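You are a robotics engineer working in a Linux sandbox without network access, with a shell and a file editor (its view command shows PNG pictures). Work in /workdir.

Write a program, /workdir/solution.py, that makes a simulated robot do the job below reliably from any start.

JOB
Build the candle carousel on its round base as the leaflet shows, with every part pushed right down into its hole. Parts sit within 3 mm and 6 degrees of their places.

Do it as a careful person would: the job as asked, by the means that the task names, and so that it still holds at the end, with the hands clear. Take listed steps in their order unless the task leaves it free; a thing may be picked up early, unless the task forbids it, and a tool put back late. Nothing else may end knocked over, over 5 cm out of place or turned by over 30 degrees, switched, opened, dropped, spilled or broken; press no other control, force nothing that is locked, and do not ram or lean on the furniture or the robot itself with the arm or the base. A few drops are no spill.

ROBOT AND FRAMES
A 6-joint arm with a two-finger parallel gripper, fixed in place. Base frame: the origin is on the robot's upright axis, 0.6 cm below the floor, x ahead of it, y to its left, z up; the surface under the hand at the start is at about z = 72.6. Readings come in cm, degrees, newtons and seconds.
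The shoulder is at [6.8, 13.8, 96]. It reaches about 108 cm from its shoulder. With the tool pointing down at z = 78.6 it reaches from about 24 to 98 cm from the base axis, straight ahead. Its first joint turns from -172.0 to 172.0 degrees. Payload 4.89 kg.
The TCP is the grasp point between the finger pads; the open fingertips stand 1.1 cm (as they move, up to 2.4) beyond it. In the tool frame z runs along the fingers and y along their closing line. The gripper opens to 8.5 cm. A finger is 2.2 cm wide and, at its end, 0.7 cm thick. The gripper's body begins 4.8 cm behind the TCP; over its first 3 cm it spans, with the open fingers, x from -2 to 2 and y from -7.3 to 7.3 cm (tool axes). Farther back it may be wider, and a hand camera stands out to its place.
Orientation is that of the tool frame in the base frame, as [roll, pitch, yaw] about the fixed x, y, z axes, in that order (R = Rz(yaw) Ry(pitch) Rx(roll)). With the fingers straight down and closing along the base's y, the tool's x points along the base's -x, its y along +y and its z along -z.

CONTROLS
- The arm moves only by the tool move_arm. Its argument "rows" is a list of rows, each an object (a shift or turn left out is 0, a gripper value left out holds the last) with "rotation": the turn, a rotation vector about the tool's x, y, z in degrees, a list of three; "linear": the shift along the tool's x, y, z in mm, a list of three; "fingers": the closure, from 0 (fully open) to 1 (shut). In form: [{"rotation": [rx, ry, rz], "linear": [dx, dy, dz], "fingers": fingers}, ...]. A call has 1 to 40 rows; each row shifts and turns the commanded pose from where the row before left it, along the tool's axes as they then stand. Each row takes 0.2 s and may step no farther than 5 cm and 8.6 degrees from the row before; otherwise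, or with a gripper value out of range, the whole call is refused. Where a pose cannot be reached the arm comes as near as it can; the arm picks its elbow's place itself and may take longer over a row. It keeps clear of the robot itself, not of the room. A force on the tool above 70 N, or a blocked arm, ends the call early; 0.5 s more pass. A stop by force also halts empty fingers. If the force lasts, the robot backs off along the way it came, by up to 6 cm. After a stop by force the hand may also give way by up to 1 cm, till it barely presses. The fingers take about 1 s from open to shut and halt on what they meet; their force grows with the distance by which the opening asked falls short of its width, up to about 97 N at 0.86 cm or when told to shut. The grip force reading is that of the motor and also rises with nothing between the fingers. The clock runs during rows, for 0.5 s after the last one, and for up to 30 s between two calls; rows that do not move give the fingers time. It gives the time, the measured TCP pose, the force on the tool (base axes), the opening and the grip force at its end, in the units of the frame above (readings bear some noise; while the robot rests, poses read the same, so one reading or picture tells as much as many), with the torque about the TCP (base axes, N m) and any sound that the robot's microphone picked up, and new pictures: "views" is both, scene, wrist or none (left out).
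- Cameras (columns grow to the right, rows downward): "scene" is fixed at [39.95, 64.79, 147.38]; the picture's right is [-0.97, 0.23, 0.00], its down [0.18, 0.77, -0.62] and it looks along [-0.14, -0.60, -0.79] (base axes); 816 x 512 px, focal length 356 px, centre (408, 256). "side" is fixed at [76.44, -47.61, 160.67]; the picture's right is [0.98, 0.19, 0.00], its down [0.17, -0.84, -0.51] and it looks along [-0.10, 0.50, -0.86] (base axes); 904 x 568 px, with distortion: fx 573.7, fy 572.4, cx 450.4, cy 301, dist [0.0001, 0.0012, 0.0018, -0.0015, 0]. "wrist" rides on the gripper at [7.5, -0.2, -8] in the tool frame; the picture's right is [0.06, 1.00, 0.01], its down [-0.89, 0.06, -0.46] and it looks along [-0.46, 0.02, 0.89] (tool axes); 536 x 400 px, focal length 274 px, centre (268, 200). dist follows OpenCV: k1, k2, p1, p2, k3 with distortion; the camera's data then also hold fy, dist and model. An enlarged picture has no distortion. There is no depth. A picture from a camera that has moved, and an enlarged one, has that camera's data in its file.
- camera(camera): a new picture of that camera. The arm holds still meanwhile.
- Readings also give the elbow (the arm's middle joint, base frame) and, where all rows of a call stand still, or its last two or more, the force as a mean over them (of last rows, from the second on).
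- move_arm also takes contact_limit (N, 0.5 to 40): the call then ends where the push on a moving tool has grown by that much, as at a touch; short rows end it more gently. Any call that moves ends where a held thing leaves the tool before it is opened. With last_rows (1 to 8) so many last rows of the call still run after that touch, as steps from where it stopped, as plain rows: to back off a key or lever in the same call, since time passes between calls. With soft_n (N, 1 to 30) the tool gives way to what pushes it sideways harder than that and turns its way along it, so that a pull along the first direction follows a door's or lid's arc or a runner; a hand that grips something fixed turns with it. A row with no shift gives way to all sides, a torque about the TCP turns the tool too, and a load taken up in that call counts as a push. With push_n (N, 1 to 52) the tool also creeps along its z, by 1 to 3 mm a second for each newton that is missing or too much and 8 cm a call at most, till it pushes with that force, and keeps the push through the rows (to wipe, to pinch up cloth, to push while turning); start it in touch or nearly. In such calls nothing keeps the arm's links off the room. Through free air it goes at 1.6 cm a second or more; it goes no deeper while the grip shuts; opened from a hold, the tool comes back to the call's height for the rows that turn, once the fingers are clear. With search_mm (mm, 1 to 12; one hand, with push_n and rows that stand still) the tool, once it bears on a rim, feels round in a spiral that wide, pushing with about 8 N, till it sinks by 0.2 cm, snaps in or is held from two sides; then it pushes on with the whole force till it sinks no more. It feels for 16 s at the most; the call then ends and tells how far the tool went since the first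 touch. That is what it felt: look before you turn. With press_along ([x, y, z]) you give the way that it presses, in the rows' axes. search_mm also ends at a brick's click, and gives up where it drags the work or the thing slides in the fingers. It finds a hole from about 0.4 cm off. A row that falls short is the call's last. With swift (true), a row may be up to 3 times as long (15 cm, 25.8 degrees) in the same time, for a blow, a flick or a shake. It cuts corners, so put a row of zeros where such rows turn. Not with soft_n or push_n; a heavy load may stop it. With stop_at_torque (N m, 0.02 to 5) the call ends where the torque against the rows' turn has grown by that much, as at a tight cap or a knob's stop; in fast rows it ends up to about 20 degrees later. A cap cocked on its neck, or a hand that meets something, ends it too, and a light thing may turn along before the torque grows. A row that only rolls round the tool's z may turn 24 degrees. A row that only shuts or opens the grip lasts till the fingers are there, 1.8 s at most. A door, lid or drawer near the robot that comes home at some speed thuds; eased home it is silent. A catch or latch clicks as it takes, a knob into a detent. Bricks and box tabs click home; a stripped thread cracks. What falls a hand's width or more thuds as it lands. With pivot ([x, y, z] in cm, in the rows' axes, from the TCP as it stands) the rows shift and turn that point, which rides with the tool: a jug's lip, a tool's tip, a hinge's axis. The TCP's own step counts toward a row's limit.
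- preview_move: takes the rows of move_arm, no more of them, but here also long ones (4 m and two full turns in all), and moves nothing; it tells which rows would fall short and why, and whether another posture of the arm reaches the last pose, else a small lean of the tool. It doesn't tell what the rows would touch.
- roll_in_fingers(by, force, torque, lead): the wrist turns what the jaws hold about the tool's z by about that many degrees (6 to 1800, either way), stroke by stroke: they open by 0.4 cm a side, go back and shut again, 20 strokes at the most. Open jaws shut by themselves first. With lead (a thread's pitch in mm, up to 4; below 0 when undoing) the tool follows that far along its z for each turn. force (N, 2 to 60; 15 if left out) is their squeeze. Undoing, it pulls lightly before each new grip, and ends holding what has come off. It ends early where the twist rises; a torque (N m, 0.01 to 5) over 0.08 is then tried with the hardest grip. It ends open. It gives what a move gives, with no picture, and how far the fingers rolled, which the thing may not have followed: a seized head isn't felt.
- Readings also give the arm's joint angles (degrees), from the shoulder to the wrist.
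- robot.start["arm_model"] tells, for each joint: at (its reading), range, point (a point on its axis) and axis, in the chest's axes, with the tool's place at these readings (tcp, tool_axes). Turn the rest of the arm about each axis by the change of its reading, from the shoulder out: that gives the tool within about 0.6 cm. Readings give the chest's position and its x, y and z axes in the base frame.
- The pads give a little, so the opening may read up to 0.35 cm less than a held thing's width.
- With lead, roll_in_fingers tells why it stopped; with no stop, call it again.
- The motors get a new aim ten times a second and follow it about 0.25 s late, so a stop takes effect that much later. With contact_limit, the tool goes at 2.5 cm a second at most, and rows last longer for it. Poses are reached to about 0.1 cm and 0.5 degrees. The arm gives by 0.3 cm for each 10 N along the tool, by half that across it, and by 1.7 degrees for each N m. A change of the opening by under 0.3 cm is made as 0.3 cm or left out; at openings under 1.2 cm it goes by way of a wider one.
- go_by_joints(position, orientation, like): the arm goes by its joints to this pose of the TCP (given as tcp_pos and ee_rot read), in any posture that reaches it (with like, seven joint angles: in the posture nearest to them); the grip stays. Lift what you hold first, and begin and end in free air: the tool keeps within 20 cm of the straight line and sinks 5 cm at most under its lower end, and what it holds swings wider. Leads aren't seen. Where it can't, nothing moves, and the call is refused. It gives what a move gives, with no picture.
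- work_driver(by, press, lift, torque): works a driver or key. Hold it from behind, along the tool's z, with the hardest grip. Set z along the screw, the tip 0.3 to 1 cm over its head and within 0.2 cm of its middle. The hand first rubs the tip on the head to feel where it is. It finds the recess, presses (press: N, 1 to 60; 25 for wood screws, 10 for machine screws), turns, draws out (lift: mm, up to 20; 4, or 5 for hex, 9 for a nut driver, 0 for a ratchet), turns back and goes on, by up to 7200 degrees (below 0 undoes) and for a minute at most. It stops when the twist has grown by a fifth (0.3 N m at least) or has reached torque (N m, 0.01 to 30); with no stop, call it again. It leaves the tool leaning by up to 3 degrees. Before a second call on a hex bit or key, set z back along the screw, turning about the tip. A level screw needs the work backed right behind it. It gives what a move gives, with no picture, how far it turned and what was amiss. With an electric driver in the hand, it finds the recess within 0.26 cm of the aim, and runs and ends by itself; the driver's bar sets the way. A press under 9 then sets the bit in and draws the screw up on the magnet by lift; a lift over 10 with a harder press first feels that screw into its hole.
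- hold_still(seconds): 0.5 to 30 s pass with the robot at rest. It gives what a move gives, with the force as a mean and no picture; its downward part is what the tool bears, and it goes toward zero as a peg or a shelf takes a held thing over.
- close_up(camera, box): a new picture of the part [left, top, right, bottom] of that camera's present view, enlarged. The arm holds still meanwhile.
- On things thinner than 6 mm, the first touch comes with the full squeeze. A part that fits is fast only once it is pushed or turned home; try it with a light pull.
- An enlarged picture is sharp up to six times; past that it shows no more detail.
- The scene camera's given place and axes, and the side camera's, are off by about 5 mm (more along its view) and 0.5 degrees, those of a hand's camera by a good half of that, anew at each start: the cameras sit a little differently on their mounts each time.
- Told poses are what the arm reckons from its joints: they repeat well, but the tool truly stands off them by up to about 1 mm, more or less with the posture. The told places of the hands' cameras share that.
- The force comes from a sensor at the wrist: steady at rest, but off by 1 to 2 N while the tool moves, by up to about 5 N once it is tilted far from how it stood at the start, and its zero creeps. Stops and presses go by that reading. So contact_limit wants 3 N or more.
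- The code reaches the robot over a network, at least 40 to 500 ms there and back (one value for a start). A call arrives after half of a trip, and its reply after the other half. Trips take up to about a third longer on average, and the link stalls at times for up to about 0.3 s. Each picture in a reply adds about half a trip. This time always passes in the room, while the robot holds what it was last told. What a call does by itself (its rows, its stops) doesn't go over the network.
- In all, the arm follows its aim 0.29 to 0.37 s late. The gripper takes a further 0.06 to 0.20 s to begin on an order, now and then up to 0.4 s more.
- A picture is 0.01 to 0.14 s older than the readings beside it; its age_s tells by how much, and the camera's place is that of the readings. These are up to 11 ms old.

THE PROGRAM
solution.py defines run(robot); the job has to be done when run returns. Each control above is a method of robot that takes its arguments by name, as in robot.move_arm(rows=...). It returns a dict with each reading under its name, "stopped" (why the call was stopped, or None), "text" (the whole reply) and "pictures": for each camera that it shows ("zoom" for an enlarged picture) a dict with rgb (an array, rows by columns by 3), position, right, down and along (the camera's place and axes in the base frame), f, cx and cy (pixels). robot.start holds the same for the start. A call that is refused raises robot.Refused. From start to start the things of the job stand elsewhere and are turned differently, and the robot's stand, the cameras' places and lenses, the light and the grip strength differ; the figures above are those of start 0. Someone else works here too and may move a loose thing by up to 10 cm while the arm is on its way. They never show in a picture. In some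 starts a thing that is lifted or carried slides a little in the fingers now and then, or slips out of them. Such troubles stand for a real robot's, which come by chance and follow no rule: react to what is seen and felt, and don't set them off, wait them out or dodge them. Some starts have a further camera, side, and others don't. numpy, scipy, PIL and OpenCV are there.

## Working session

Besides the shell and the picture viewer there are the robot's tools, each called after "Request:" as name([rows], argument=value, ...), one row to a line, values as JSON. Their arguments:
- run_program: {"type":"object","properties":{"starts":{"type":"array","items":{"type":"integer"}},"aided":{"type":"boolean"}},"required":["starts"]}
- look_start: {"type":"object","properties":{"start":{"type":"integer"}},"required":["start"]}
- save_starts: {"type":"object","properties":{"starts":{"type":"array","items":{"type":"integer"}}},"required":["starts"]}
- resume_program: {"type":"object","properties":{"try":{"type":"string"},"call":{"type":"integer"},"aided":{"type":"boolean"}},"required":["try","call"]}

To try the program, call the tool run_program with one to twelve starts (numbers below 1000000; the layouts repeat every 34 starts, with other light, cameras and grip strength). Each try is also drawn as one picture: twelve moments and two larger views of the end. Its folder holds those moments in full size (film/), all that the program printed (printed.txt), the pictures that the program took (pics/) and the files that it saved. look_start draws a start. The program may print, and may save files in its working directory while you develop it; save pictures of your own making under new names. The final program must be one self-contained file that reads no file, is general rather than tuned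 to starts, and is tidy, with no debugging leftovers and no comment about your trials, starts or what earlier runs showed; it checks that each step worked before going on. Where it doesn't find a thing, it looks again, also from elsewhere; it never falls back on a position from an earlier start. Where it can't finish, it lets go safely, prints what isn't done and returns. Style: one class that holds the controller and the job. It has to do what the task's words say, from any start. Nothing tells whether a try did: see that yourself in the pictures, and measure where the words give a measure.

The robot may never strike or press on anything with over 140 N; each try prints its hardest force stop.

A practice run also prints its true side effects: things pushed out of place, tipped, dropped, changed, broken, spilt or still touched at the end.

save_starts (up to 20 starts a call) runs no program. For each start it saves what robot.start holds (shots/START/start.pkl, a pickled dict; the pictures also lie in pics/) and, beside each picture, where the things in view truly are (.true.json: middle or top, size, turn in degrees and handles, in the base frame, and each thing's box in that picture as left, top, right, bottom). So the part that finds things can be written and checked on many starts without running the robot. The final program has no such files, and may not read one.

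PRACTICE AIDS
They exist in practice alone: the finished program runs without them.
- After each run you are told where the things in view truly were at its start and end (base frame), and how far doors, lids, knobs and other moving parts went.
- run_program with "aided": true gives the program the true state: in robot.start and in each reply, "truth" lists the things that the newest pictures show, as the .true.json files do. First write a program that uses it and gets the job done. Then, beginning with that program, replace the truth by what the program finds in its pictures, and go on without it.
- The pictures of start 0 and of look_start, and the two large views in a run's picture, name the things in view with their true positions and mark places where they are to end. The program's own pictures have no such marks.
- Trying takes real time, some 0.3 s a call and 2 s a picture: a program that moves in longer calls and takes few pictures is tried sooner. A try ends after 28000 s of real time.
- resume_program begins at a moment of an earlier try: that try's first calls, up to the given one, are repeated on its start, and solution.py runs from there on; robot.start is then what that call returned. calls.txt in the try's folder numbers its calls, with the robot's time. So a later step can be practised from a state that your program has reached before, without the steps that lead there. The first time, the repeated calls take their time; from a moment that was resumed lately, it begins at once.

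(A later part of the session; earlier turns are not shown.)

```bash
cd /workdir && cat src/m_controller.py src/g_grips.py
```

```text
# ---------------------------------------------------------------- the controller and the job

STILL, LOST_TOUCH = {"linear": [0, 0, 0]}, "left the tool"
SURFACE, FLUSH, PATIENCE = 73.0, 0.2, 27
OVER_PINS = 1.3
FIRST_PUSHES, HARDER_PUSHES = (1, 1.6, 2.4), (1.6, 2.4, 3.2)
ON_TABLE = (3, 3, 3, 0, 0, 6)


class CarouselBuilder:
    """Builds the carousel. A step that doesn't work out raises RuntimeError; the builder then looks round afresh."""

    def __init__(self, robot):
        self.robot = robot
        self.fixed, self.parts = [], []
        self.tray = self.base = self.leaflet = self.held = self.palette = None
        self.mount, self.scale, self.weight = np.eye(4), 1.0, np.zeros(3)
        self.failures = self.idle = 0
        self.unsure = self.ready = False
        self.chance = np.random.default_rng(0)
        self.note(robot.start)
        self.camera = view_of(robot.camera(camera="wrist")["pictures"]["wrist"])
        self.lens = inv(self.tool) @ self.camera.eye

    # ------------------------------------------------------------ moving

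    def note(self, reply):
        """Takes the readings from a reply, and tells why the call was stopped, if it was."""
        self.tool = pose(Rotation.from_euler("xyz", reply["ee_rot"], degrees=True).as_matrix(), reply["tcp_pos"])
        self.gap, self.force = reply["finger_gap"], np.array(reply.get("mean force", reply["ft_force"]), float)
        if self.held:
            self.held.pose = self.tool @ self.held.grip
        return reply.get("stopped")

    def send(self, rows, **options):
        for first in range(0, len(rows), 40):
            stopped = self.note(self.robot.move_arm(rows=rows[first:first + 40], **options))
            if self.held and (self.gap < self.held.pinch - 0.1 or LOST_TOUCH in str(stopped)):
                self.check_hold()
            if stopped:
                return stopped
        return None

    def check_hold(self):
        """Shuts the fingers, in case they have lost the part."""
        self.note(self.robot.move_arm(rows=[{"fingers": 1.0}] + [STILL] * 4))
        self.held.pinch = self.gap
        if self.gap < 0.1:
            part, self.held = self.held, None
            self.forget(part)
            raise RuntimeError(f"the {part.kind} slipped out of the fingers")

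    def forget(self, part):
        self.parts = [other for other in self.parts if other is not part]

    def slide(self, tool, step=1.5, **options):
        """Goes straight to a tool pose, and goes on after a stop that only means that the fingers lost touch."""
        for _ in range(5):
            stopped = self.send(rows_along(self.tool, straight_line(self.tool, tool, step)), **options)
            if LOST_TOUCH not in str(stopped):
                break
        return stopped

    def fingers(self, gap):
        self.send([{"fingers": closure(gap)}])

    def weigh(self):
        """Notes the force that is read with nothing in touch."""
        self.send([STILL] * 2)
        self.weight = self.force

    def others(self, *left_out):
        return [thing for thing in self.fixed + self.parts if all(thing is not one for one in (*left_out, self.held))]

    def load(self):
        return put(self.held.grip, self.held.shape.skin) if self.held else None

    def reachable(self, poses):
        """Whether the robot itself finds the way through these tool poses within its reach."""
        poses = poses[np.unique(np.linspace(0, len(poses) - 1, 38).round().astype(int))]
        return "short" not in self.robot.preview_move(rows=rows_along(self.tool, poses))["text"]

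    def travel(self, tool):
        """Goes to a tool pose by a clear way, and tells whether there was one."""
        step = 3.0 if self.held else 4.5
        for _, stops in zip(range(3), routes(self.others(), self.tool, tool, self.gap, self.load())):
            legs = [joint_line(a, b, step, 7.5) for a, b in zip(stops, stops[1:])]
            if not self.reachable(np.concatenate(legs)):
                continue
            starts = [self.tool] + [leg[-1] for leg in legs]
            rows = [row for start, leg in zip(starts, legs) for row in rows_along(start, leg) + [STILL] * 2]
            stopped = self.send(rows, contact_limit=15) if self.held and self.unsure else self.send(rows)
            if stopped or np.linalg.norm(self.tool[:3, 3] - tool[:3, 3]) > 1.0:
                raise RuntimeError(f"the arm didn't arrive ({stopped})")
            return True
        return False

    # ------------------------------------------------------------ looking

    def picture(self, points=None):
        """A picture of the hand camera, enlarged so that it just holds the points."""
        if points is None:
            shot = self.robot.camera(camera="wrist")["pictures"]["wrist"]
        else:
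            self.camera.eye, size = self.tool @ self.lens @ self.mount, self.camera.size
            pixels = np.clip(project(self.camera, points)[0], 0, size)
            extent = size * np.clip(1.1 * (np.ptp(pixels, axis=0) / size).max() + 0.04, 0.2, 1)
            corner = np.clip((pixels.min(0) + pixels.max(0) - extent) / 2, 0, size - extent)
            shot = self.robot.close_up(camera="wrist", box=np.r_[corner, corner + extent].tolist())["pictures"]["zoom"]
        view = view_of(shot, self.mount, self.tool, self.gap)
        if self.palette is not None:
            view.colours = colours_in(view, self.palette)
        return view

    def look(self, target, radius, side, distance, heading=None, subjects=()):
        """A picture of what lies round the target, from as near to that side and distance as the arm gets."""
        sides = put(swing(Z, side), unit(np.vstack([Z, ring(0.2, 6, 0, 1), ring(0.45, 8, 0, 1), ring(0.8, 8, 20, 1)])))
        sides = sides[sides[:, 2] > 0.15]
        marks = np.vstack([put(thing.pose, thing.shape.skin[:30]) for thing in subjects] + [target + 3 * Z]) + 0.2 * Z
        hidden = 1 - np.mean([in_sight(self.others(*subjects), marks, target + way * distance) for way in sides], 1)
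        which, far, roll = np.array(list(product(range(len(sides)), (0.85, 1, 1.25, 1.6), range(0, 360, 24)))).T
        ways, ray = sides[which.astype(int)], unit(self.lens[:3, :3] @ [0, -0.25, 1])
        eyes = target + ways * distance * far[:, None]
        tools = shift(eyes) @ swing(ray, -ways) @ turn(ray, roll) @ shift(-self.lens[:3, 3])
        joints = joints_for(tools)
        cost = (angle(ways, side) / 12 + 4 * np.abs(np.log(far)) + 6 * hidden[which.astype(int)]
                + np.abs(joints - joints_for(self.tool)).max(1) / 100 + angle(tools[:, :3, 2], -Z) / 60)
        if heading is not None:
            cost += angle(tools[:, :3, 0], heading) / 20
        order = np.flatnonzero(joint_room(joints) > 3)
        order = order[np.argsort(cost[order])][:500]
        for tool in tools[order][clearance(self.others(), tools[order], self.gap, self.load(), 2.5) > 2.4][:30:3]:
            if self.travel(tool):
                return self.picture(target + ring(radius, 4) @ (self.tool @ self.lens)[:3, :3].T)
        return self.picture()

    def on_tray(self, point):
        return put(self.tray.pose, np.asarray(point, float) * self.scale)

    def side(self, azimuth, lean):
        """The direction that leans by so many degrees from the upright, toward that azimuth of the tray."""
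        return (self.tray.pose @ turn(Z, azimuth) @ turn(Y, lean))[:3, 2]

    def set_tray(self, at, kind="kit"):
        """Notes where the tray is. The kit is the tray together with the base."""
        self.tray = thing_at(kind, at, self.scale)
        self.fixed[:2] = self.tray, thing_at("room", at, self.scale)

    def find_tray(self):
        """Finds the tray from the fixed cameras and from high above it, and gives the pictures of it."""
        views = [view_of(shot) for name, shot in self.robot.start["pictures"].items() if name != "wrist"]
        self.slide(shift(max(SURFACE + 40 - self.tool[2, 3], 0) * Z) @ self.tool, 4.0)
        self.fingers(3.0)
        home = self.tool
        for aside in (0, -15, 15, -30):
            self.slide(about(SHOULDER, turn(Z, aside)) @ home, 4.0)
            views.append(self.picture())
            score, at = match_tray(views, SURFACE)
            if score < 0.26 - 0.04 * self.failures:
                continue
            self.set_tray(at)
            leaflets = [thing_at("leaflet", at @ shift([19, y, 0]), 1.1) for y in (-12, 12)]
            self.fixed[2:] = [thing_at("unseen", at), *leaflets]
            close = [self.look(self.on_tray([-3, y, 0]), 26, self.side(180, 12), 46) for y in (-8, 8)]
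            for along, self.scale in product((0, -2.5, 2.5), (0.96, 1.02, 0.92)):
                self.set_tray(at @ shift(along * Y))
                fit(self.tray, close, [], 3.5, ON_TABLE)
                if self.convincing(fit(self.tray, close, [], 1.5, ON_TABLE, calibrate=True), 0.45):
                    self.set_tray(self.tray.pose)
                    return close
        raise RuntimeError("the tray isn't to be found")

    def searching_widely(self):
        return self.failures > 0 and len(self.parts) < sum(ORDER.values())

    def look_round(self):
        """Pictures that show every spot on and round the tray from several sides."""
        stations = [(-12, -24, 200), (-10, -26, 300), (12, -24, 220), (14, -22, 110), (-12, -16, 60), (-14, 0, 330),
                    (-12, 2, 170), (14, -2, 240), (14, 4, 100), (14, 28, 290), (14, 28, 170), (10, 28, 60),
                    (-12, 28, 330), (-12, 26, 110), (-10, 30, 230)]
        if self.searching_widely():
            stations += [(12, 48, 270), (14, 50, 330), (28, 48, 240), (28, 40, 170), (30, 30, 120), (-4, 40, 280),
                         (28, -32, 180), (28, -32, 250)]
        return ([self.look(self.on_tray([8, -27, 7]), 15, self.side(azimuth, 40), 36) for azimuth in (235, 275, 315)]
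                + [self.look(self.on_tray([x, y, 0]), 18, self.side(azimuth + 35 * self.failures, 27), 40)
                   for x, y, azimuth in stations])

    def calibrate(self, views):
        """Fits the hand camera's mount, and the tray's place and size, to the views and to some of the bare base."""
        views = views + [self.look(self.on_tray(BASE_TOP * Z), 10.5, self.side(azimuth, 25), 34, self.side(heading, 90))
                         for azimuth, heading in [(90, 70), (180, 180), (270, 270), (0, 340)]]
        for reach in (1.5, 1.5, 0.8, 0.8, 0.4, 0.2):
            result = fit(self.tray, views, [], reach, ON_TABLE, calibrate=True)
            self.mount, self.scale = self.mount @ result.mount, self.scale * result.growth
            self.set_tray(self.tray.pose)
            for view in views:
                view.eye = view.eye @ result.mount
        if not self.convincing(result, 0.45):
            raise RuntimeError("the tray doesn't look as it should")
        self.steady(views, self.tray)
        return views

    def steady(self, views, thing):
        """Corrects each view by a thing in it, as the camera's told pose is a little off in each posture of the arm."""
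        for view in views:
            seen = thing_at(thing.kind, thing.pose, self.scale)
            result = fit(seen, [view], self.parts, 0.5, (0.07, 0.07, 0.07, 0.2, 0.2, 0.2), centre=view.eye[:3, 3])
            if result.support > 0.33 and result.samples > 80:
                view.eye = thing.pose @ inv(seen.pose) @ view.eye


# ---------------------------------------------------------------- choosing grips

PLAY, BACK_OFF, STEM = 1.0, 6.0, np.array([0, 0.79, 1.17])


def symmetries(kind):
    count = {"turntable": 3, "cross": 4, "hub": 6, "vane": 1}.get(kind, 24)
    return turn(Z, np.arange(count) * 360 / count)


def hold(place, width, cost=0.0, closing=Y, azimuth=0, leans=range(-180, 180, 10), square=None):
    return Record(place=np.array(place, float), width=width, cost=cost, closing=closing, azimuth=azimuth, leans=leans,
                  square=square)


def holds_of(kind, scale):
    """Where a part can be held, the hand's best lean there, and how far the fingertips may go past that place."""
    if kind == "vane":
        corners = [hold((1.95, 0, 0.6), np.abs(way) @ STEM, 1.5, way, square=Y if way[1] > 0.5 else np.sign(way) * Z)
                   for way in turn(X, np.array([-90, -65, -45, -25, 25, 45, 65]))[:, :3, 1]]
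        blade = [hold((8.55, 0, 0.6), 4.64, 3, BLADE[:3, 1]), hold((4, 0, 0.6), 3.0, 4, BLADE[:3, 1]),
                 *(hold(put(BLADE, [7.5, y, 0]), 0.26, 3, BLADE[:3, 2]) for y in (-1.2, 1.2))]
        stem = [hold((x, 0, 0.6), 0.79, cost) for x, cost in [(1.3, 0), (0.8, 0.2), (1.85, 0.6), (-0.2, 1)]]
        return stem + corners + blade + [hold((0, 0, -0.7), 0.79, 3, X)], 0, (0.6, 0.35, 0.1)
    return {"turntable": ([hold(9.9 * Z, 1.6), *(hold(z * Z, 0.59, 1.5) for z in (17.5, 14, 6.5)),
                           hold((4, 0, 1.7), 0.76, 1, Z)], 30, (1.5, 0.7)),
            "tree": ([hold(1.75 * Z, 2.6), hold(2.15 * Z, 2.6, 1), hold(3.3 * Z, 2.0, 1.5)], -20, (0.7, 0.45, 0.25)),
            "pillar": ([hold(10 * Z, 1.8), hold(12.9 * Z, 1.8, 0.3), hold(7.5 * Z, 1.8, 0.5)], 20,
                       (1.7, 1.1, 0.6, 0.2)),
            "cross": ([hold(0.5 * Z, 3.15 + 2.13 / scale, azimuth=45, leans=[0]),
                       *(hold((0, y, 0.5), 2.18, y, X) for y in (3, 5))], 0, (0.3, 0.15)),
            "candle": ([hold(5.8 * Z, 1.4), hold(4.5 * Z, 1.4, 0.3)], -20, (1.3, 0.8, 0.4, 0.1)),
            "hub": ([hold(1.4 * Z, 4.72)], 0, (0.9, 0.5, 0.1))}[kind]


def top_of(kind, scale):
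    """Where the fingertips can push on a part from above, and their opening for that. Wide apart they buckle."""
    place, gap = {"turntable": (SHAFT_TOP * Z, 0.05), "tree": (3.9 * Z, 1.5), "pillar": (14.3 * Z, 1.15),
                  "cross": (0.97 * Z, 1.1), "candle": (7.85 * Z, 0.65), "hub": (HUB_TOP * Z, 2.2),
                  "vane": ([0.5, 0, 1.185], 0.05)}[kind]
    return np.multiply(place, scale), gap * scale


def pushes(tip, gap, leans):
    """Tool poses with the fingertips at a point, leaning by so many degrees to all sides."""
    azimuth, lean, roll = np.array(list(product(range(0, 360, 15), leans, range(0, 360, 45)))).T
    return shift(tip) @ turn(Z, azimuth) @ turn(Y, 180 - lean) @ turn(Z, roll) @ shift(-fingertip(gap) * Z)


@lru_cache(None)
def grips(kind, scale):
    """The ways to hold a part, best first, with the tool's pose in the part's frame.

    A skewed grip only serves to move the part elsewhere, unless the part turns square as the fingers close.
    """
    (holds, best_lean, depths), part, found = holds_of(kind, scale), [thing_at(kind, np.eye(4), scale)], []
    rolls = (0, 180) if kind in ("cross", "vane") else (0,)
    azimuths = range(0, 360 // len(symmetries(kind)), 15) if kind in ("turntable", "hub") else (0,)
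    for (spot, lean), depth, roll in product([(spot, lean) for spot in holds for lean in spot.leans], depths, rolls):
        width, skew = spot.width * scale, angle(spot.closing, Y)
        hand = turn(Z, spot.azimuth) @ turn(Y, 180 + lean) @ turn(Z, roll) @ shift((depth - fingertip(width)) * Z)
        flat = spot.closing if spot.square is None else spot.square
        tool, square = shift(spot.place * scale) @ swing(Y, np.stack([spot.closing, flat])) @ hand
        balls = hand_balls(round(width + 0.7, 1))
        centres = put(tool @ shift(-np.arange(0, BACK_OFF)[:, None] * Z), balls[:, :3])
        if not (skew and lean % 20) and np.min(distance_to(part, centres, 5.0) - balls[:, 3]) > 0.22:
            odd = abs(wrap(lean - best_lean)) / 30 + roll / 90
            cost = spot.cost + 2 * (1 - depth / depths[0]) + odd / (1 + skew / 15)
            square = None if spot.square is None else Record(tool=square, width=np.abs(flat) @ STEM * scale)
            found += [Record(tool=turn(Z, azimuth) @ tool, square=square, skew=skew, width=width, cost=cost)
                      for azimuth in azimuths]
    return sorted(found, key=lambda grip: grip.cost)


def access(things, tools, width, rise):
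    """What it costs to take or leave a part at each tool pose; infinite where the hand can't.

    The open hand comes and goes along its fingers, and the hand with the part along the upright.
    """
    room = np.full(len(tools), 0.8)
    steps = [(0, 0), (0.01, 0), (2, 0), (4, 0), (BACK_OFF, 0), (0, rise / 2), (0, rise)]
    for back, up in steps:
        moved = shift(up * Z) @ tools @ shift(-back * Z)
        room[joint_room(joints_for(moved)) < 2] = 0
        left = room > 0.04
        if not left.any():
            break
        room[left] = np.minimum(room[left], clearance(things, moved[left], width + PLAY * (back > 0), limit=0.8))
    cost = (0.3 / np.maximum(room, 0.01) - 0.375 + (angle(tools[:, :3, 2], -Z) / 50) ** 2
            + np.maximum(20 - joint_room(joints_for(tools)), 0) / 15)
    return np.where(room > 0.04, cost, np.inf)


def awkwardness(part, things):
    """What it costs to take a part by the easiest grip."""
    least = 30.0
    for grip in grips(part.kind, part.shape.scale):
        if grip.cost < least:
            tools = part.pose @ symmetries(part.kind) @ grip.tool
            least = min(least, grip.cost + access(things, tools, grip.width, 3.0).min())
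    return least


def handlings(kind, scale, things, starts, goals, whims, bound=np.inf):
    """For each pose that a part may start from, the cheapest way to take it to one of the goals."""
    asides = np.array([0, -0.3, 0.3]) if kind == "vane" else np.zeros(len(symmetries(kind)))
    best = [Record(cost=bound, grip=None)] * len(starts)
    for grip in grips(kind, scale):
        limits = np.array([way.cost for way in best])
        limits = np.minimum(limits, limits.min() + 3)
        held, cost = grip.tool, grip.cost
        if grip.skew and goals.seats is not None:
            held, cost = (grip.square.tool, cost + 2.5) if grip.square and grip.skew < 50 else (held, np.inf)
        if cost >= limits.max():
            continue
        tools = starts[:, None] @ symmetries(kind) @ grip.tool @ shift(asides[:, None] * Y)
        costs = access(things, tools.reshape(-1, 4, 4), grip.width, 3.0).reshape(len(starts), -1)
        costs += cost + 4 * abs(asides) + whims(costs.shape[1]) + whims(1)
        if np.any(costs.min(1) + goals.costs.min() < limits):
            costs += np.min(goals.costs + access(things, goals.poses @ held, grip.width, goals.rise))
            for i in np.flatnonzero(costs.min(1) < limits):
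                k = costs[i].argmin()
                best[i] = Record(cost=costs[i, k], grip=grip, tool=tools[i, k], aside=asides[k])
    return best


def lies_of(kind):
    """The ways in which a part can be turned when it is let go on a flat place, each with its cost."""
    if kind == "vane":
        lies = [turn(Y, pitch) @ turn(X, roll) for pitch, roll in product((12, 45), (-90, -60, -30, 0, 25))]
        return [(lie, angle((lie @ BLADE)[:3, 2], Z) / 10) for lie in lies] + [(turn(Y, 5) @ turn(X, 150), 16)]
    if kind in ("cross", "hub"):
        return [(turn(Y, pitch), pitch / 30) for pitch in (0, 90, 180)[:3 if kind == "hub" else 1]]
    flat = {"turntable": 104, "tree": 102}.get(kind, 90)
    return [(turn(Y, flat - short) @ turn(Z, roll), short / 3) for short, roll in product((0, 25, 50), (0, 180))]


def resting_places(kind, things, tray, lies=None):
    """Poses in which a part can be let go on the tray's free places, their costs, and which of them it sinks into."""
    form = resized(model(kind), tray.shape.scale)
    cells = np.stack(np.meshgrid(np.arange(-20, 17.0), np.arange(-34, 35.0), [0.7]), -1)[:, :, 0] * form.scale
    free = distance_to(things, put(tray.pose, cells), 1.0) > 0.55
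    room, spots = ndimage.distance_transform_edt(np.pad(free, 1))[1:-1, 1:-1], []
    for _ in range(3):
        spots.append((cells.reshape(-1, 3)[room.argmax()] * [1, 1, 0], max(form.radius + 2 - room.max(), 0)))
        room[np.linalg.norm(cells - spots[-1][0], axis=2) < 7] = 0
    poses, costs, lies, yaws = [], [], lies or lies_of(kind), range(0, 360, 30)
    for (spot, crowding), (lie, cost), yaw in product(spots, lies, yaws):
        points = put(lie, form.skin)
        middle = np.r_[(points.min(0) + points.max(0))[:2] / 2, points[:, 2].min() - 0.1]
        poses.append(tray.pose @ shift(spot) @ turn(Z, yaw) @ shift(-middle) @ lie)
        costs.append(crowding + cost)
    clear = distance_to(things, put(shift(0.5 * Z) @ poses, form.skin), 1.0).min(1) > 0.45
    index = np.arange(len(poses))
    return Record(poses=np.array(poses), costs=np.where(clear, costs, np.inf), rise=2.0, seats=None,
                  rests=index if kind == "hub" else index - index % (len(lies) * len(yaws)) + index % len(yaws))
```

```bash
cd /workdir && cat dev_run.py; cat ev.py; ls runs/063_start8041 | head -20; head -130 runs/063_start8041/log.txt | grep -v review | cut -c1-260
```

```text
# ---- development harness
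import pickle, time, os, traceback
DBG = 0
RESUME = DROP = EXP = STOP = None
_S = Record(calls=0, n=0, truth=None, t0=time.time(), out=open('log.txt', 'w'), b=None, shots=[])
np.set_printoptions(suppress=True, linewidth=200, precision=2)
def _fmt(v):
    if isinstance(v, np.ndarray): return '[' + ' '.join('%.2f' % x for x in v.ravel()) + ']'
    return '%.2f' % v if isinstance(v, (float, np.floating)) else str(v)
def _th(t): return dict(kind=t.kind, pose=t.pose, scale=t.shape.scale, seat=t.seat)
def LOG(tag, view=None, things=(), **k):
    _S.n += 1
    print(f'{_S.n} c{_S.calls} {tag}', *[f'{a}={_fmt(v)}' for a, v in k.items()], file=_S.out, flush=True)
    if view is not None:
        pickle.dump(dict(tag=tag, shot=view.shot, things=[_th(t) for t in things], all=[_th(t) for t in _S.b.fixed + _S.b.parts], k=k), open(f'ev{_S.n}.pkl', 'wb'))
def SAY(b, tag, names=(), pts=None):
    if names: b.picture(pts)
    print(tag, f's{len(_S.shots)-1}', b.tool[:3, 3], 'F', b.force, 'gap', b.gap, *[f"{t['centre']} t{t['tilt']} {t['foot_top_z']}" for t in _S.last.get('truth') or [] if any(n in t['name'] for n in names) and np.linalg.norm(np.array(t['centre']) - b.tool[:3, 3]) < 12])
def MARK(b, kind):
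    if _S.calls > 1250: b.idle = 99
    print(f'== {kind} {len(b.seated(kind))} call {_S.calls} parts {len(b.parts)} real {time.time()-_S.t0:.0f} cpu {time.process_time():.0f}', file=_S.out, flush=True)
    pickle.dump(dict(fixed=[_th(t) for t in b.fixed], parts=[_th(t) for t in b.parts], mount=b.mount, scale=b.scale, palette=b.palette and vars(b.palette)), open(f'state{_S.calls}.pkl', 'wb'))
    if kind and STOP and STOP(b, kind): raise KeyError('stop')
def run(robot):
    _S.rng, _S.dropped = np.random.default_rng(int(abs(np.sum(robot.start['tcp_pos'])) * 100) + int(sum(np.sum(p['rgb']) for p in robot.start['pictures'].values()))), []
    class R:
        def __getattr__(s, n):
            f = getattr(robot, n)
            if n in ('start', 'Refused'): return f
            def g(**k):
                _S.calls += 1
                b = _S.b
                if DROP and n == 'move_arm' and b.held and len(k) == 1 and len(k['rows']) > 14 and 'fingers' not in k['rows'][0] and _S.rng.random() < DROP.get(b.held.kind, 0) / (1 + 3 * _S.dropped.count(b.held.kind)):
                    cut = _S.rng.integers(2, len(k['rows'])); _S.dropped.append(b.held.kind)
                    r = _S.last = f(rows=k['rows'][:cut][:37] + [{'fingers': closure(b.gap + 1.0)}, STILL, {'fingers': 1.0}])
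                    r['stopped'] = 'the held thing left the tool'
                    LOG('NOTE', drop=b.held.kind, at=put(inv(b.tray.pose), np.array(r['tcp_pos'])))
                    return r
                r = f(**k); _S.last = r
                if n == 'preview_move':
                    if 'every row' not in r['text']: LOG('PREVIEW', text=r['text'][:200])
                else:
                    extra = {a: v for a, v in r.items() if 'sound' in a or 'hear' in a}
                    if r.get('stopped') and 'contact_limit' not in k or extra: LOG('NOTE', stopped=r.get('stopped'), **extra)
                return r
            return g
    class B(CarouselBuilder):
        def picture(s, points=None):
            v = super().picture(points); p = dict(list(_S.last['pictures'].values())[0]); v.shot = len(_S.shots); _S.shots.append(0)
            p['rgb'] = cv2.imencode('.png', np.asarray(p['rgb'], np.uint8))[1]
            pickle.dump(dict(pic=p, tool=s.tool, gap=s.gap, mount=s.mount, truth=_S.last.get('truth'), call=_S.calls), open(f'shot{v.shot}.pkl', 'wb'))
            return v
    b = _S.b = B(R())
    if RESUME:
        D = pickle.loads(RESUME(robot) if callable(RESUME) else RESUME)
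        def mk(d):
            t = thing_at(d['kind'], d['pose'], d['scale']); t.seat = d['seat']; return t
        b.fixed, b.parts = [mk(d) for d in D['fixed']], [mk(d) for d in D['parts']]
        b.tray, b.mount, b.scale, b.palette = b.fixed[0], D['mount'], D['scale'], Record(**D['palette'])
        if len(b.fixed) < 4: b.fixed.append(thing_at('base', b.tray.pose, b.scale))
        b.leaflet, b.base = b.fixed[2:]
    try:
        EXP(b) if EXP else b.build()
    except KeyError as e:
        if 'stop' not in str(e): print(traceback.format_exc()[-600:])
    except Exception:
        print(traceback.format_exc()[-600:]); print(traceback.format_exc(), file=_S.out, flush=True)
    MARK(b, None)
    if _S.last.get('truth'): print('TRUTH', ' '.join(f"{t['name'].split()[-1][:2]}{t['tilt']}" for t in _S.last['truth']), file=_S.out, flush=True)
from base import *
def shot(run,i):
    a=pickle.load(open(f'/workdir/runs/{run}/shot{i}.pkl','rb')); p=dict(a['pic']); p['rgb']=cv2.imdecode(p['rgb'],1)
    v=view_of(p,a['mount'],a['tool'],a['gap']); v.truth=a['truth']; v.raw=p; return v
def mk(d):
    t=thing_at(d['kind'],d['pose'],d['scale']); t.seat=d['seat']; return t
def state(run,call=None):
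    fs=sorted(glob.glob(f'/workdir/runs/{run}/state*.pkl'),key=lambda f:int(f.split('state')[-1][:-4]))
    return next(d for d in (pickle.load(open(f,'rb')) for f in fs) if d['palette']) if call is None else pickle.load(open(f'/workdir/runs/{run}/state{call}.pkl','rb'))
def event(run,n):
    e=pickle.load(open(f'/workdir/runs/{run}/ev{n}.pkl','rb')); v=shot(run,e['shot']); v.colours=colours_in(v,Record(**state(run)['palette']))
    return v,[mk(d) for d in e['things']],[mk(d) for d in e['all']],e
if __name__=='__main__':
    ims=[];lab=[]
    for a in sys.argv[1:]:
        if '_' in a: run=a; continue
        if a[0]=='s': ims.append(shot(run,int(a[1:])).raw['rgb']); lab.append(a); continue
        v,th,al,e=event(run,int(a)); ims.append(overlay(v,th,[t for t in al if all(t.kind!=q.kind or apart(t.shape,t.pose,q.pose)>1.5 for q in th)],2)); lab.append(a+e['tag'])
    mont(ims,min(len(ims),3 if len(ims)<7 else 4),labels=lab,size=(536,400) if len(ims)<7 else (402,300))
def builder(run,call=None):
    D=state(run,call); b=CarouselBuilder.__new__(CarouselBuilder)
    b.fixed,b.parts=[mk(d) for d in D['fixed']],[mk(d) for d in D['parts']]
    b.tray,b.mount,b.scale,b.palette=b.fixed[0],D['mount'],D['scale'],Record(**D['palette'])
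    if len(b.fixed) < 4: b.fixed.append(thing_at('base', b.tray.pose, b.scale))
    b.leaflet, b.base = b.fixed[2:]
    b.held=None; b.failures=b.idle=0; b.chance=np.random.default_rng(0); return b
def shots(run,c0,c1,b):
    out=[]
    for i in range(len(glob.glob(f'/workdir/runs/{run}/shot*.pkl'))):
        c=pickle.load(open(f'/workdir/runs/{run}/shot{i}.pkl','rb'))['call']
        if c0<c<=c1:
            v=shot(run,i); v.eye=view_of(v.raw,b.mount).eye; v.colours=colours_in(v,b.palette); v.n=i; out.append(v)
    return out
calls.txt
ev107.pkl
ev108.pkl
ev134.pkl
ev135.pkl
ev158.pkl
ev159.pkl
ev182.pkl
ev183.pkl
ev19.pkl
ev209.pkl
ev210.pkl
ev233.pkl
ev234.pkl
ev257.pkl
ev258.pkl
ev281.pkl
ev282.pkl
ev284.pkl
ev285.pkl
== turntable 0 call 1 parts 0 real 1 cpu 0
== turntable 0 call 77 parts 17 real 316 cpu 104
19 c143 sorted proud= parts=19
== turntable 0 call 143 parts 19 real 445 cpu 151
== turntable 0 call 143 parts 19 real 453 cpu 158
20 c143 TROUBLE what=a turntable is missing
== turntable 0 call 143 parts 19 real 453 cpu 158
41 c233 sorted proud= parts=19
== turntable 0 call 233 parts 19 real 573 cpu 184
42 c233 TROUBLE what=a turntable is missing
== turntable 0 call 233 parts 19 real 573 cpu 184
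63 c323 sorted proud= parts=19
== turntable 0 call 323 parts 19 real 682 cpu 207
64 c323 TROUBLE what=a turntable is missing
== turntable 0 call 323 parts 19 real 682 cpu 207
85 c413 sorted proud= parts=19
== turntable 0 call 413 parts 19 real 789 cpu 232
86 c413 TROUBLE what=a turntable is missing
== turntable 0 call 413 parts 19 real 789 cpu 232
107 c503 sorted proud= parts=20
== turntable 0 call 503 parts 20 real 887 cpu 253
108 c508 before support=0.42 move=[0.06 -0.04 0.00] tilt=14.87 cost=24.76 skew=0.00 grip=[-8.76 -0.00 -2.29] axis=[0.94 -0.00 0.34]
109 c510 TROUBLE what=the fingers didn't get the turntable
== turntable 0 call 510 parts 20 real 934 cpu 271
110 c556 PREVIEW text=would fall short: row 9, 10 (row 9: the arm would meet the robot's body; short by 0.8 cm and 2.0 degrees; no clear posture reaches the last pose from here; it does with the tool turned by [-2.0, 15.0,
111 c557 PREVIEW text=would fall short: row 10, 11 (row 10: the arm would meet the robot's body; short by 1.2 cm and 4.0 degrees; no clear posture reaches the last pose from here; it does with the tool turned by [-2.0, 15.
112 c558 PREVIEW text=would fall short: row 11, 12, 13, 14 (row 11: the arm would meet the robot's body; short by 1.5 cm and 5.0 degrees; no clear posture reaches the last pose from here; it does with the tool turned by [-
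```

```bash
cd /workdir && python3 ev.py 063_start8041 108 135 159 183 258 282; grep -E "before|shut|TROUBLE" runs/063_start8041/log.txt | head -30 | cut -c1-240; sed -n 505,513p runs/063_start8041/calls.txt | cut -c1-400; ls runs/063_start8041 | grep -v pkl
```

```text
20 c143 TROUBLE what=a turntable is missing
42 c233 TROUBLE what=a turntable is missing
64 c323 TROUBLE what=a turntable is missing
86 c413 TROUBLE what=a turntable is missing
108 c508 before support=0.42 move=[0.06 -0.04 0.00] tilt=14.87 cost=24.76 skew=0.00 grip=[-8.76 -0.00 -2.29] axis=[0.94 -0.00 0.34]
109 c510 TROUBLE what=the fingers didn't get the turntable
135 c583 before support=0.46 move=[0.02 -0.01 0.00] tilt=21.78 cost=24.92 skew=0.00 grip=[-5.75 0.00 -1.20] axis=[0.94 -0.00 0.34]
136 c586 TROUBLE what=the fingers didn't get the turntable
159 c657 before support=0.54 move=[0.04 -0.02 0.00] tilt=19.59 cost=24.38 skew=0.00 grip=[-8.07 -0.00 -2.96] axis=[0.87 0.00 0.50]
160 c659 TROUBLE what=the fingers didn't get the turntable
183 c729 before support=0.58 move=[0.07 -0.02 0.00] tilt=13.68 cost=24.54 skew=0.00 grip=[-8.76 0.00 -2.29] axis=[0.94 -0.00 0.34]
184 c731 TROUBLE what=the fingers didn't get the turntable
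210 c805 before support=0.57 move=[0.05 0.02 0.00] tilt=15.17 cost=25.05 skew=0.00 grip=[-8.07 0.00 -3.76] axis=[0.87 -0.00 0.50]
211 c807 TROUBLE what=the fingers didn't get the turntable
234 c878 before support=0.54 move=[0.03 0.04 0.00] tilt=19.34 cost=25.02 skew=0.00 grip=[-8.07 0.00 -3.76] axis=[0.87 -0.00 0.50]
235 c880 TROUBLE what=the fingers didn't get the turntable
258 c951 before support=0.53 move=[0.04 -0.00 0.00] tilt=19.00 cost=23.34 skew=0.00 grip=[-8.07 0.00 -3.76] axis=[0.87 -0.00 0.50]
259 c954 TROUBLE what=the fingers didn't get the turntable
282 c1025 before support=0.52 move=[0.05 0.04 0.00] tilt=19.10 cost=25.59 skew=0.00 grip=[-8.07 0.00 -3.76] axis=[0.87 -0.00 0.50]
283 c1028 shut error=[0.00 0.05 -0.25] gap=-0.04 force=[0.99 1.04 0.26] squeeze=76.80
286 c1052 before support=0.41 move=[0.01 -0.08 0.00] tilt=43.57 cost=5.97 skew=0.00 grip=[-8.07 0.00 5.56] axis=[0.87 -0.00 -0.50]
287 c1055 shut error=[-0.11 0.03 0.02] gap=-0.07 force=[1.95 0.46 2.14] squeeze=76.70
302 c1090 before support=0.68 move=[-0.01 -0.03 0.00] tilt=31.74 cost=5.05 skew=0.00 grip=[1.30 -0.00 3.66] axis=[-0.64 0.00 -0.77]
303 c1093 shut error=[0.01 0.02 -0.04] gap=-0.02 force=[1.28 -0.63 0.27] squeeze=76.00
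314 c1114 before support=0.64 move=[-0.01 -0.04 0.00] tilt=19.90 cost=2.07 skew=0.00 grip=[1.06 0.00 4.61] axis=[-0.34 0.00 -0.94]
315 c1117 shut error=[0.03 0.03 -0.02] gap=0.04 force=[2.06 -1.32 1.79] squeeze=76.50
327 c1139 before support=0.65 move=[0.07 0.06 0.00] tilt=20.23 cost=1.85 skew=0.00 grip=[1.06 0.00 4.61] axis=[-0.34 0.00 -0.94]
328 c1142 shut error=[0.03 0.03 -0.00] gap=0.01 force=[0.39 0.71 0.76] squeeze=76.40
345 c1174 before support=0.63 move=[-0.01 -0.05 0.00] tilt=19.88 cost=0.32 skew=0.00 grip=[-3.22 0.00 9.54] axis=[0.34 -0.00 -0.94]
346 c1177 shut error=[-0.00 -0.01 -0.02] gap=-0.01 force=[0.04 0.34 0.69] squeeze=76.70
505 759.0 s preview_move
506 767.9 s move_arm
507 769.5 s move_arm
508 769.6 s close_up
509 771.1 s move_arm
510 772.3 s move_arm
511 772.6 s preview_move
512 778.1 s move_arm
513 778.3 s close_up
calls.txt
film
film.png
log.txt
pics
printed.txt
solution.py
```

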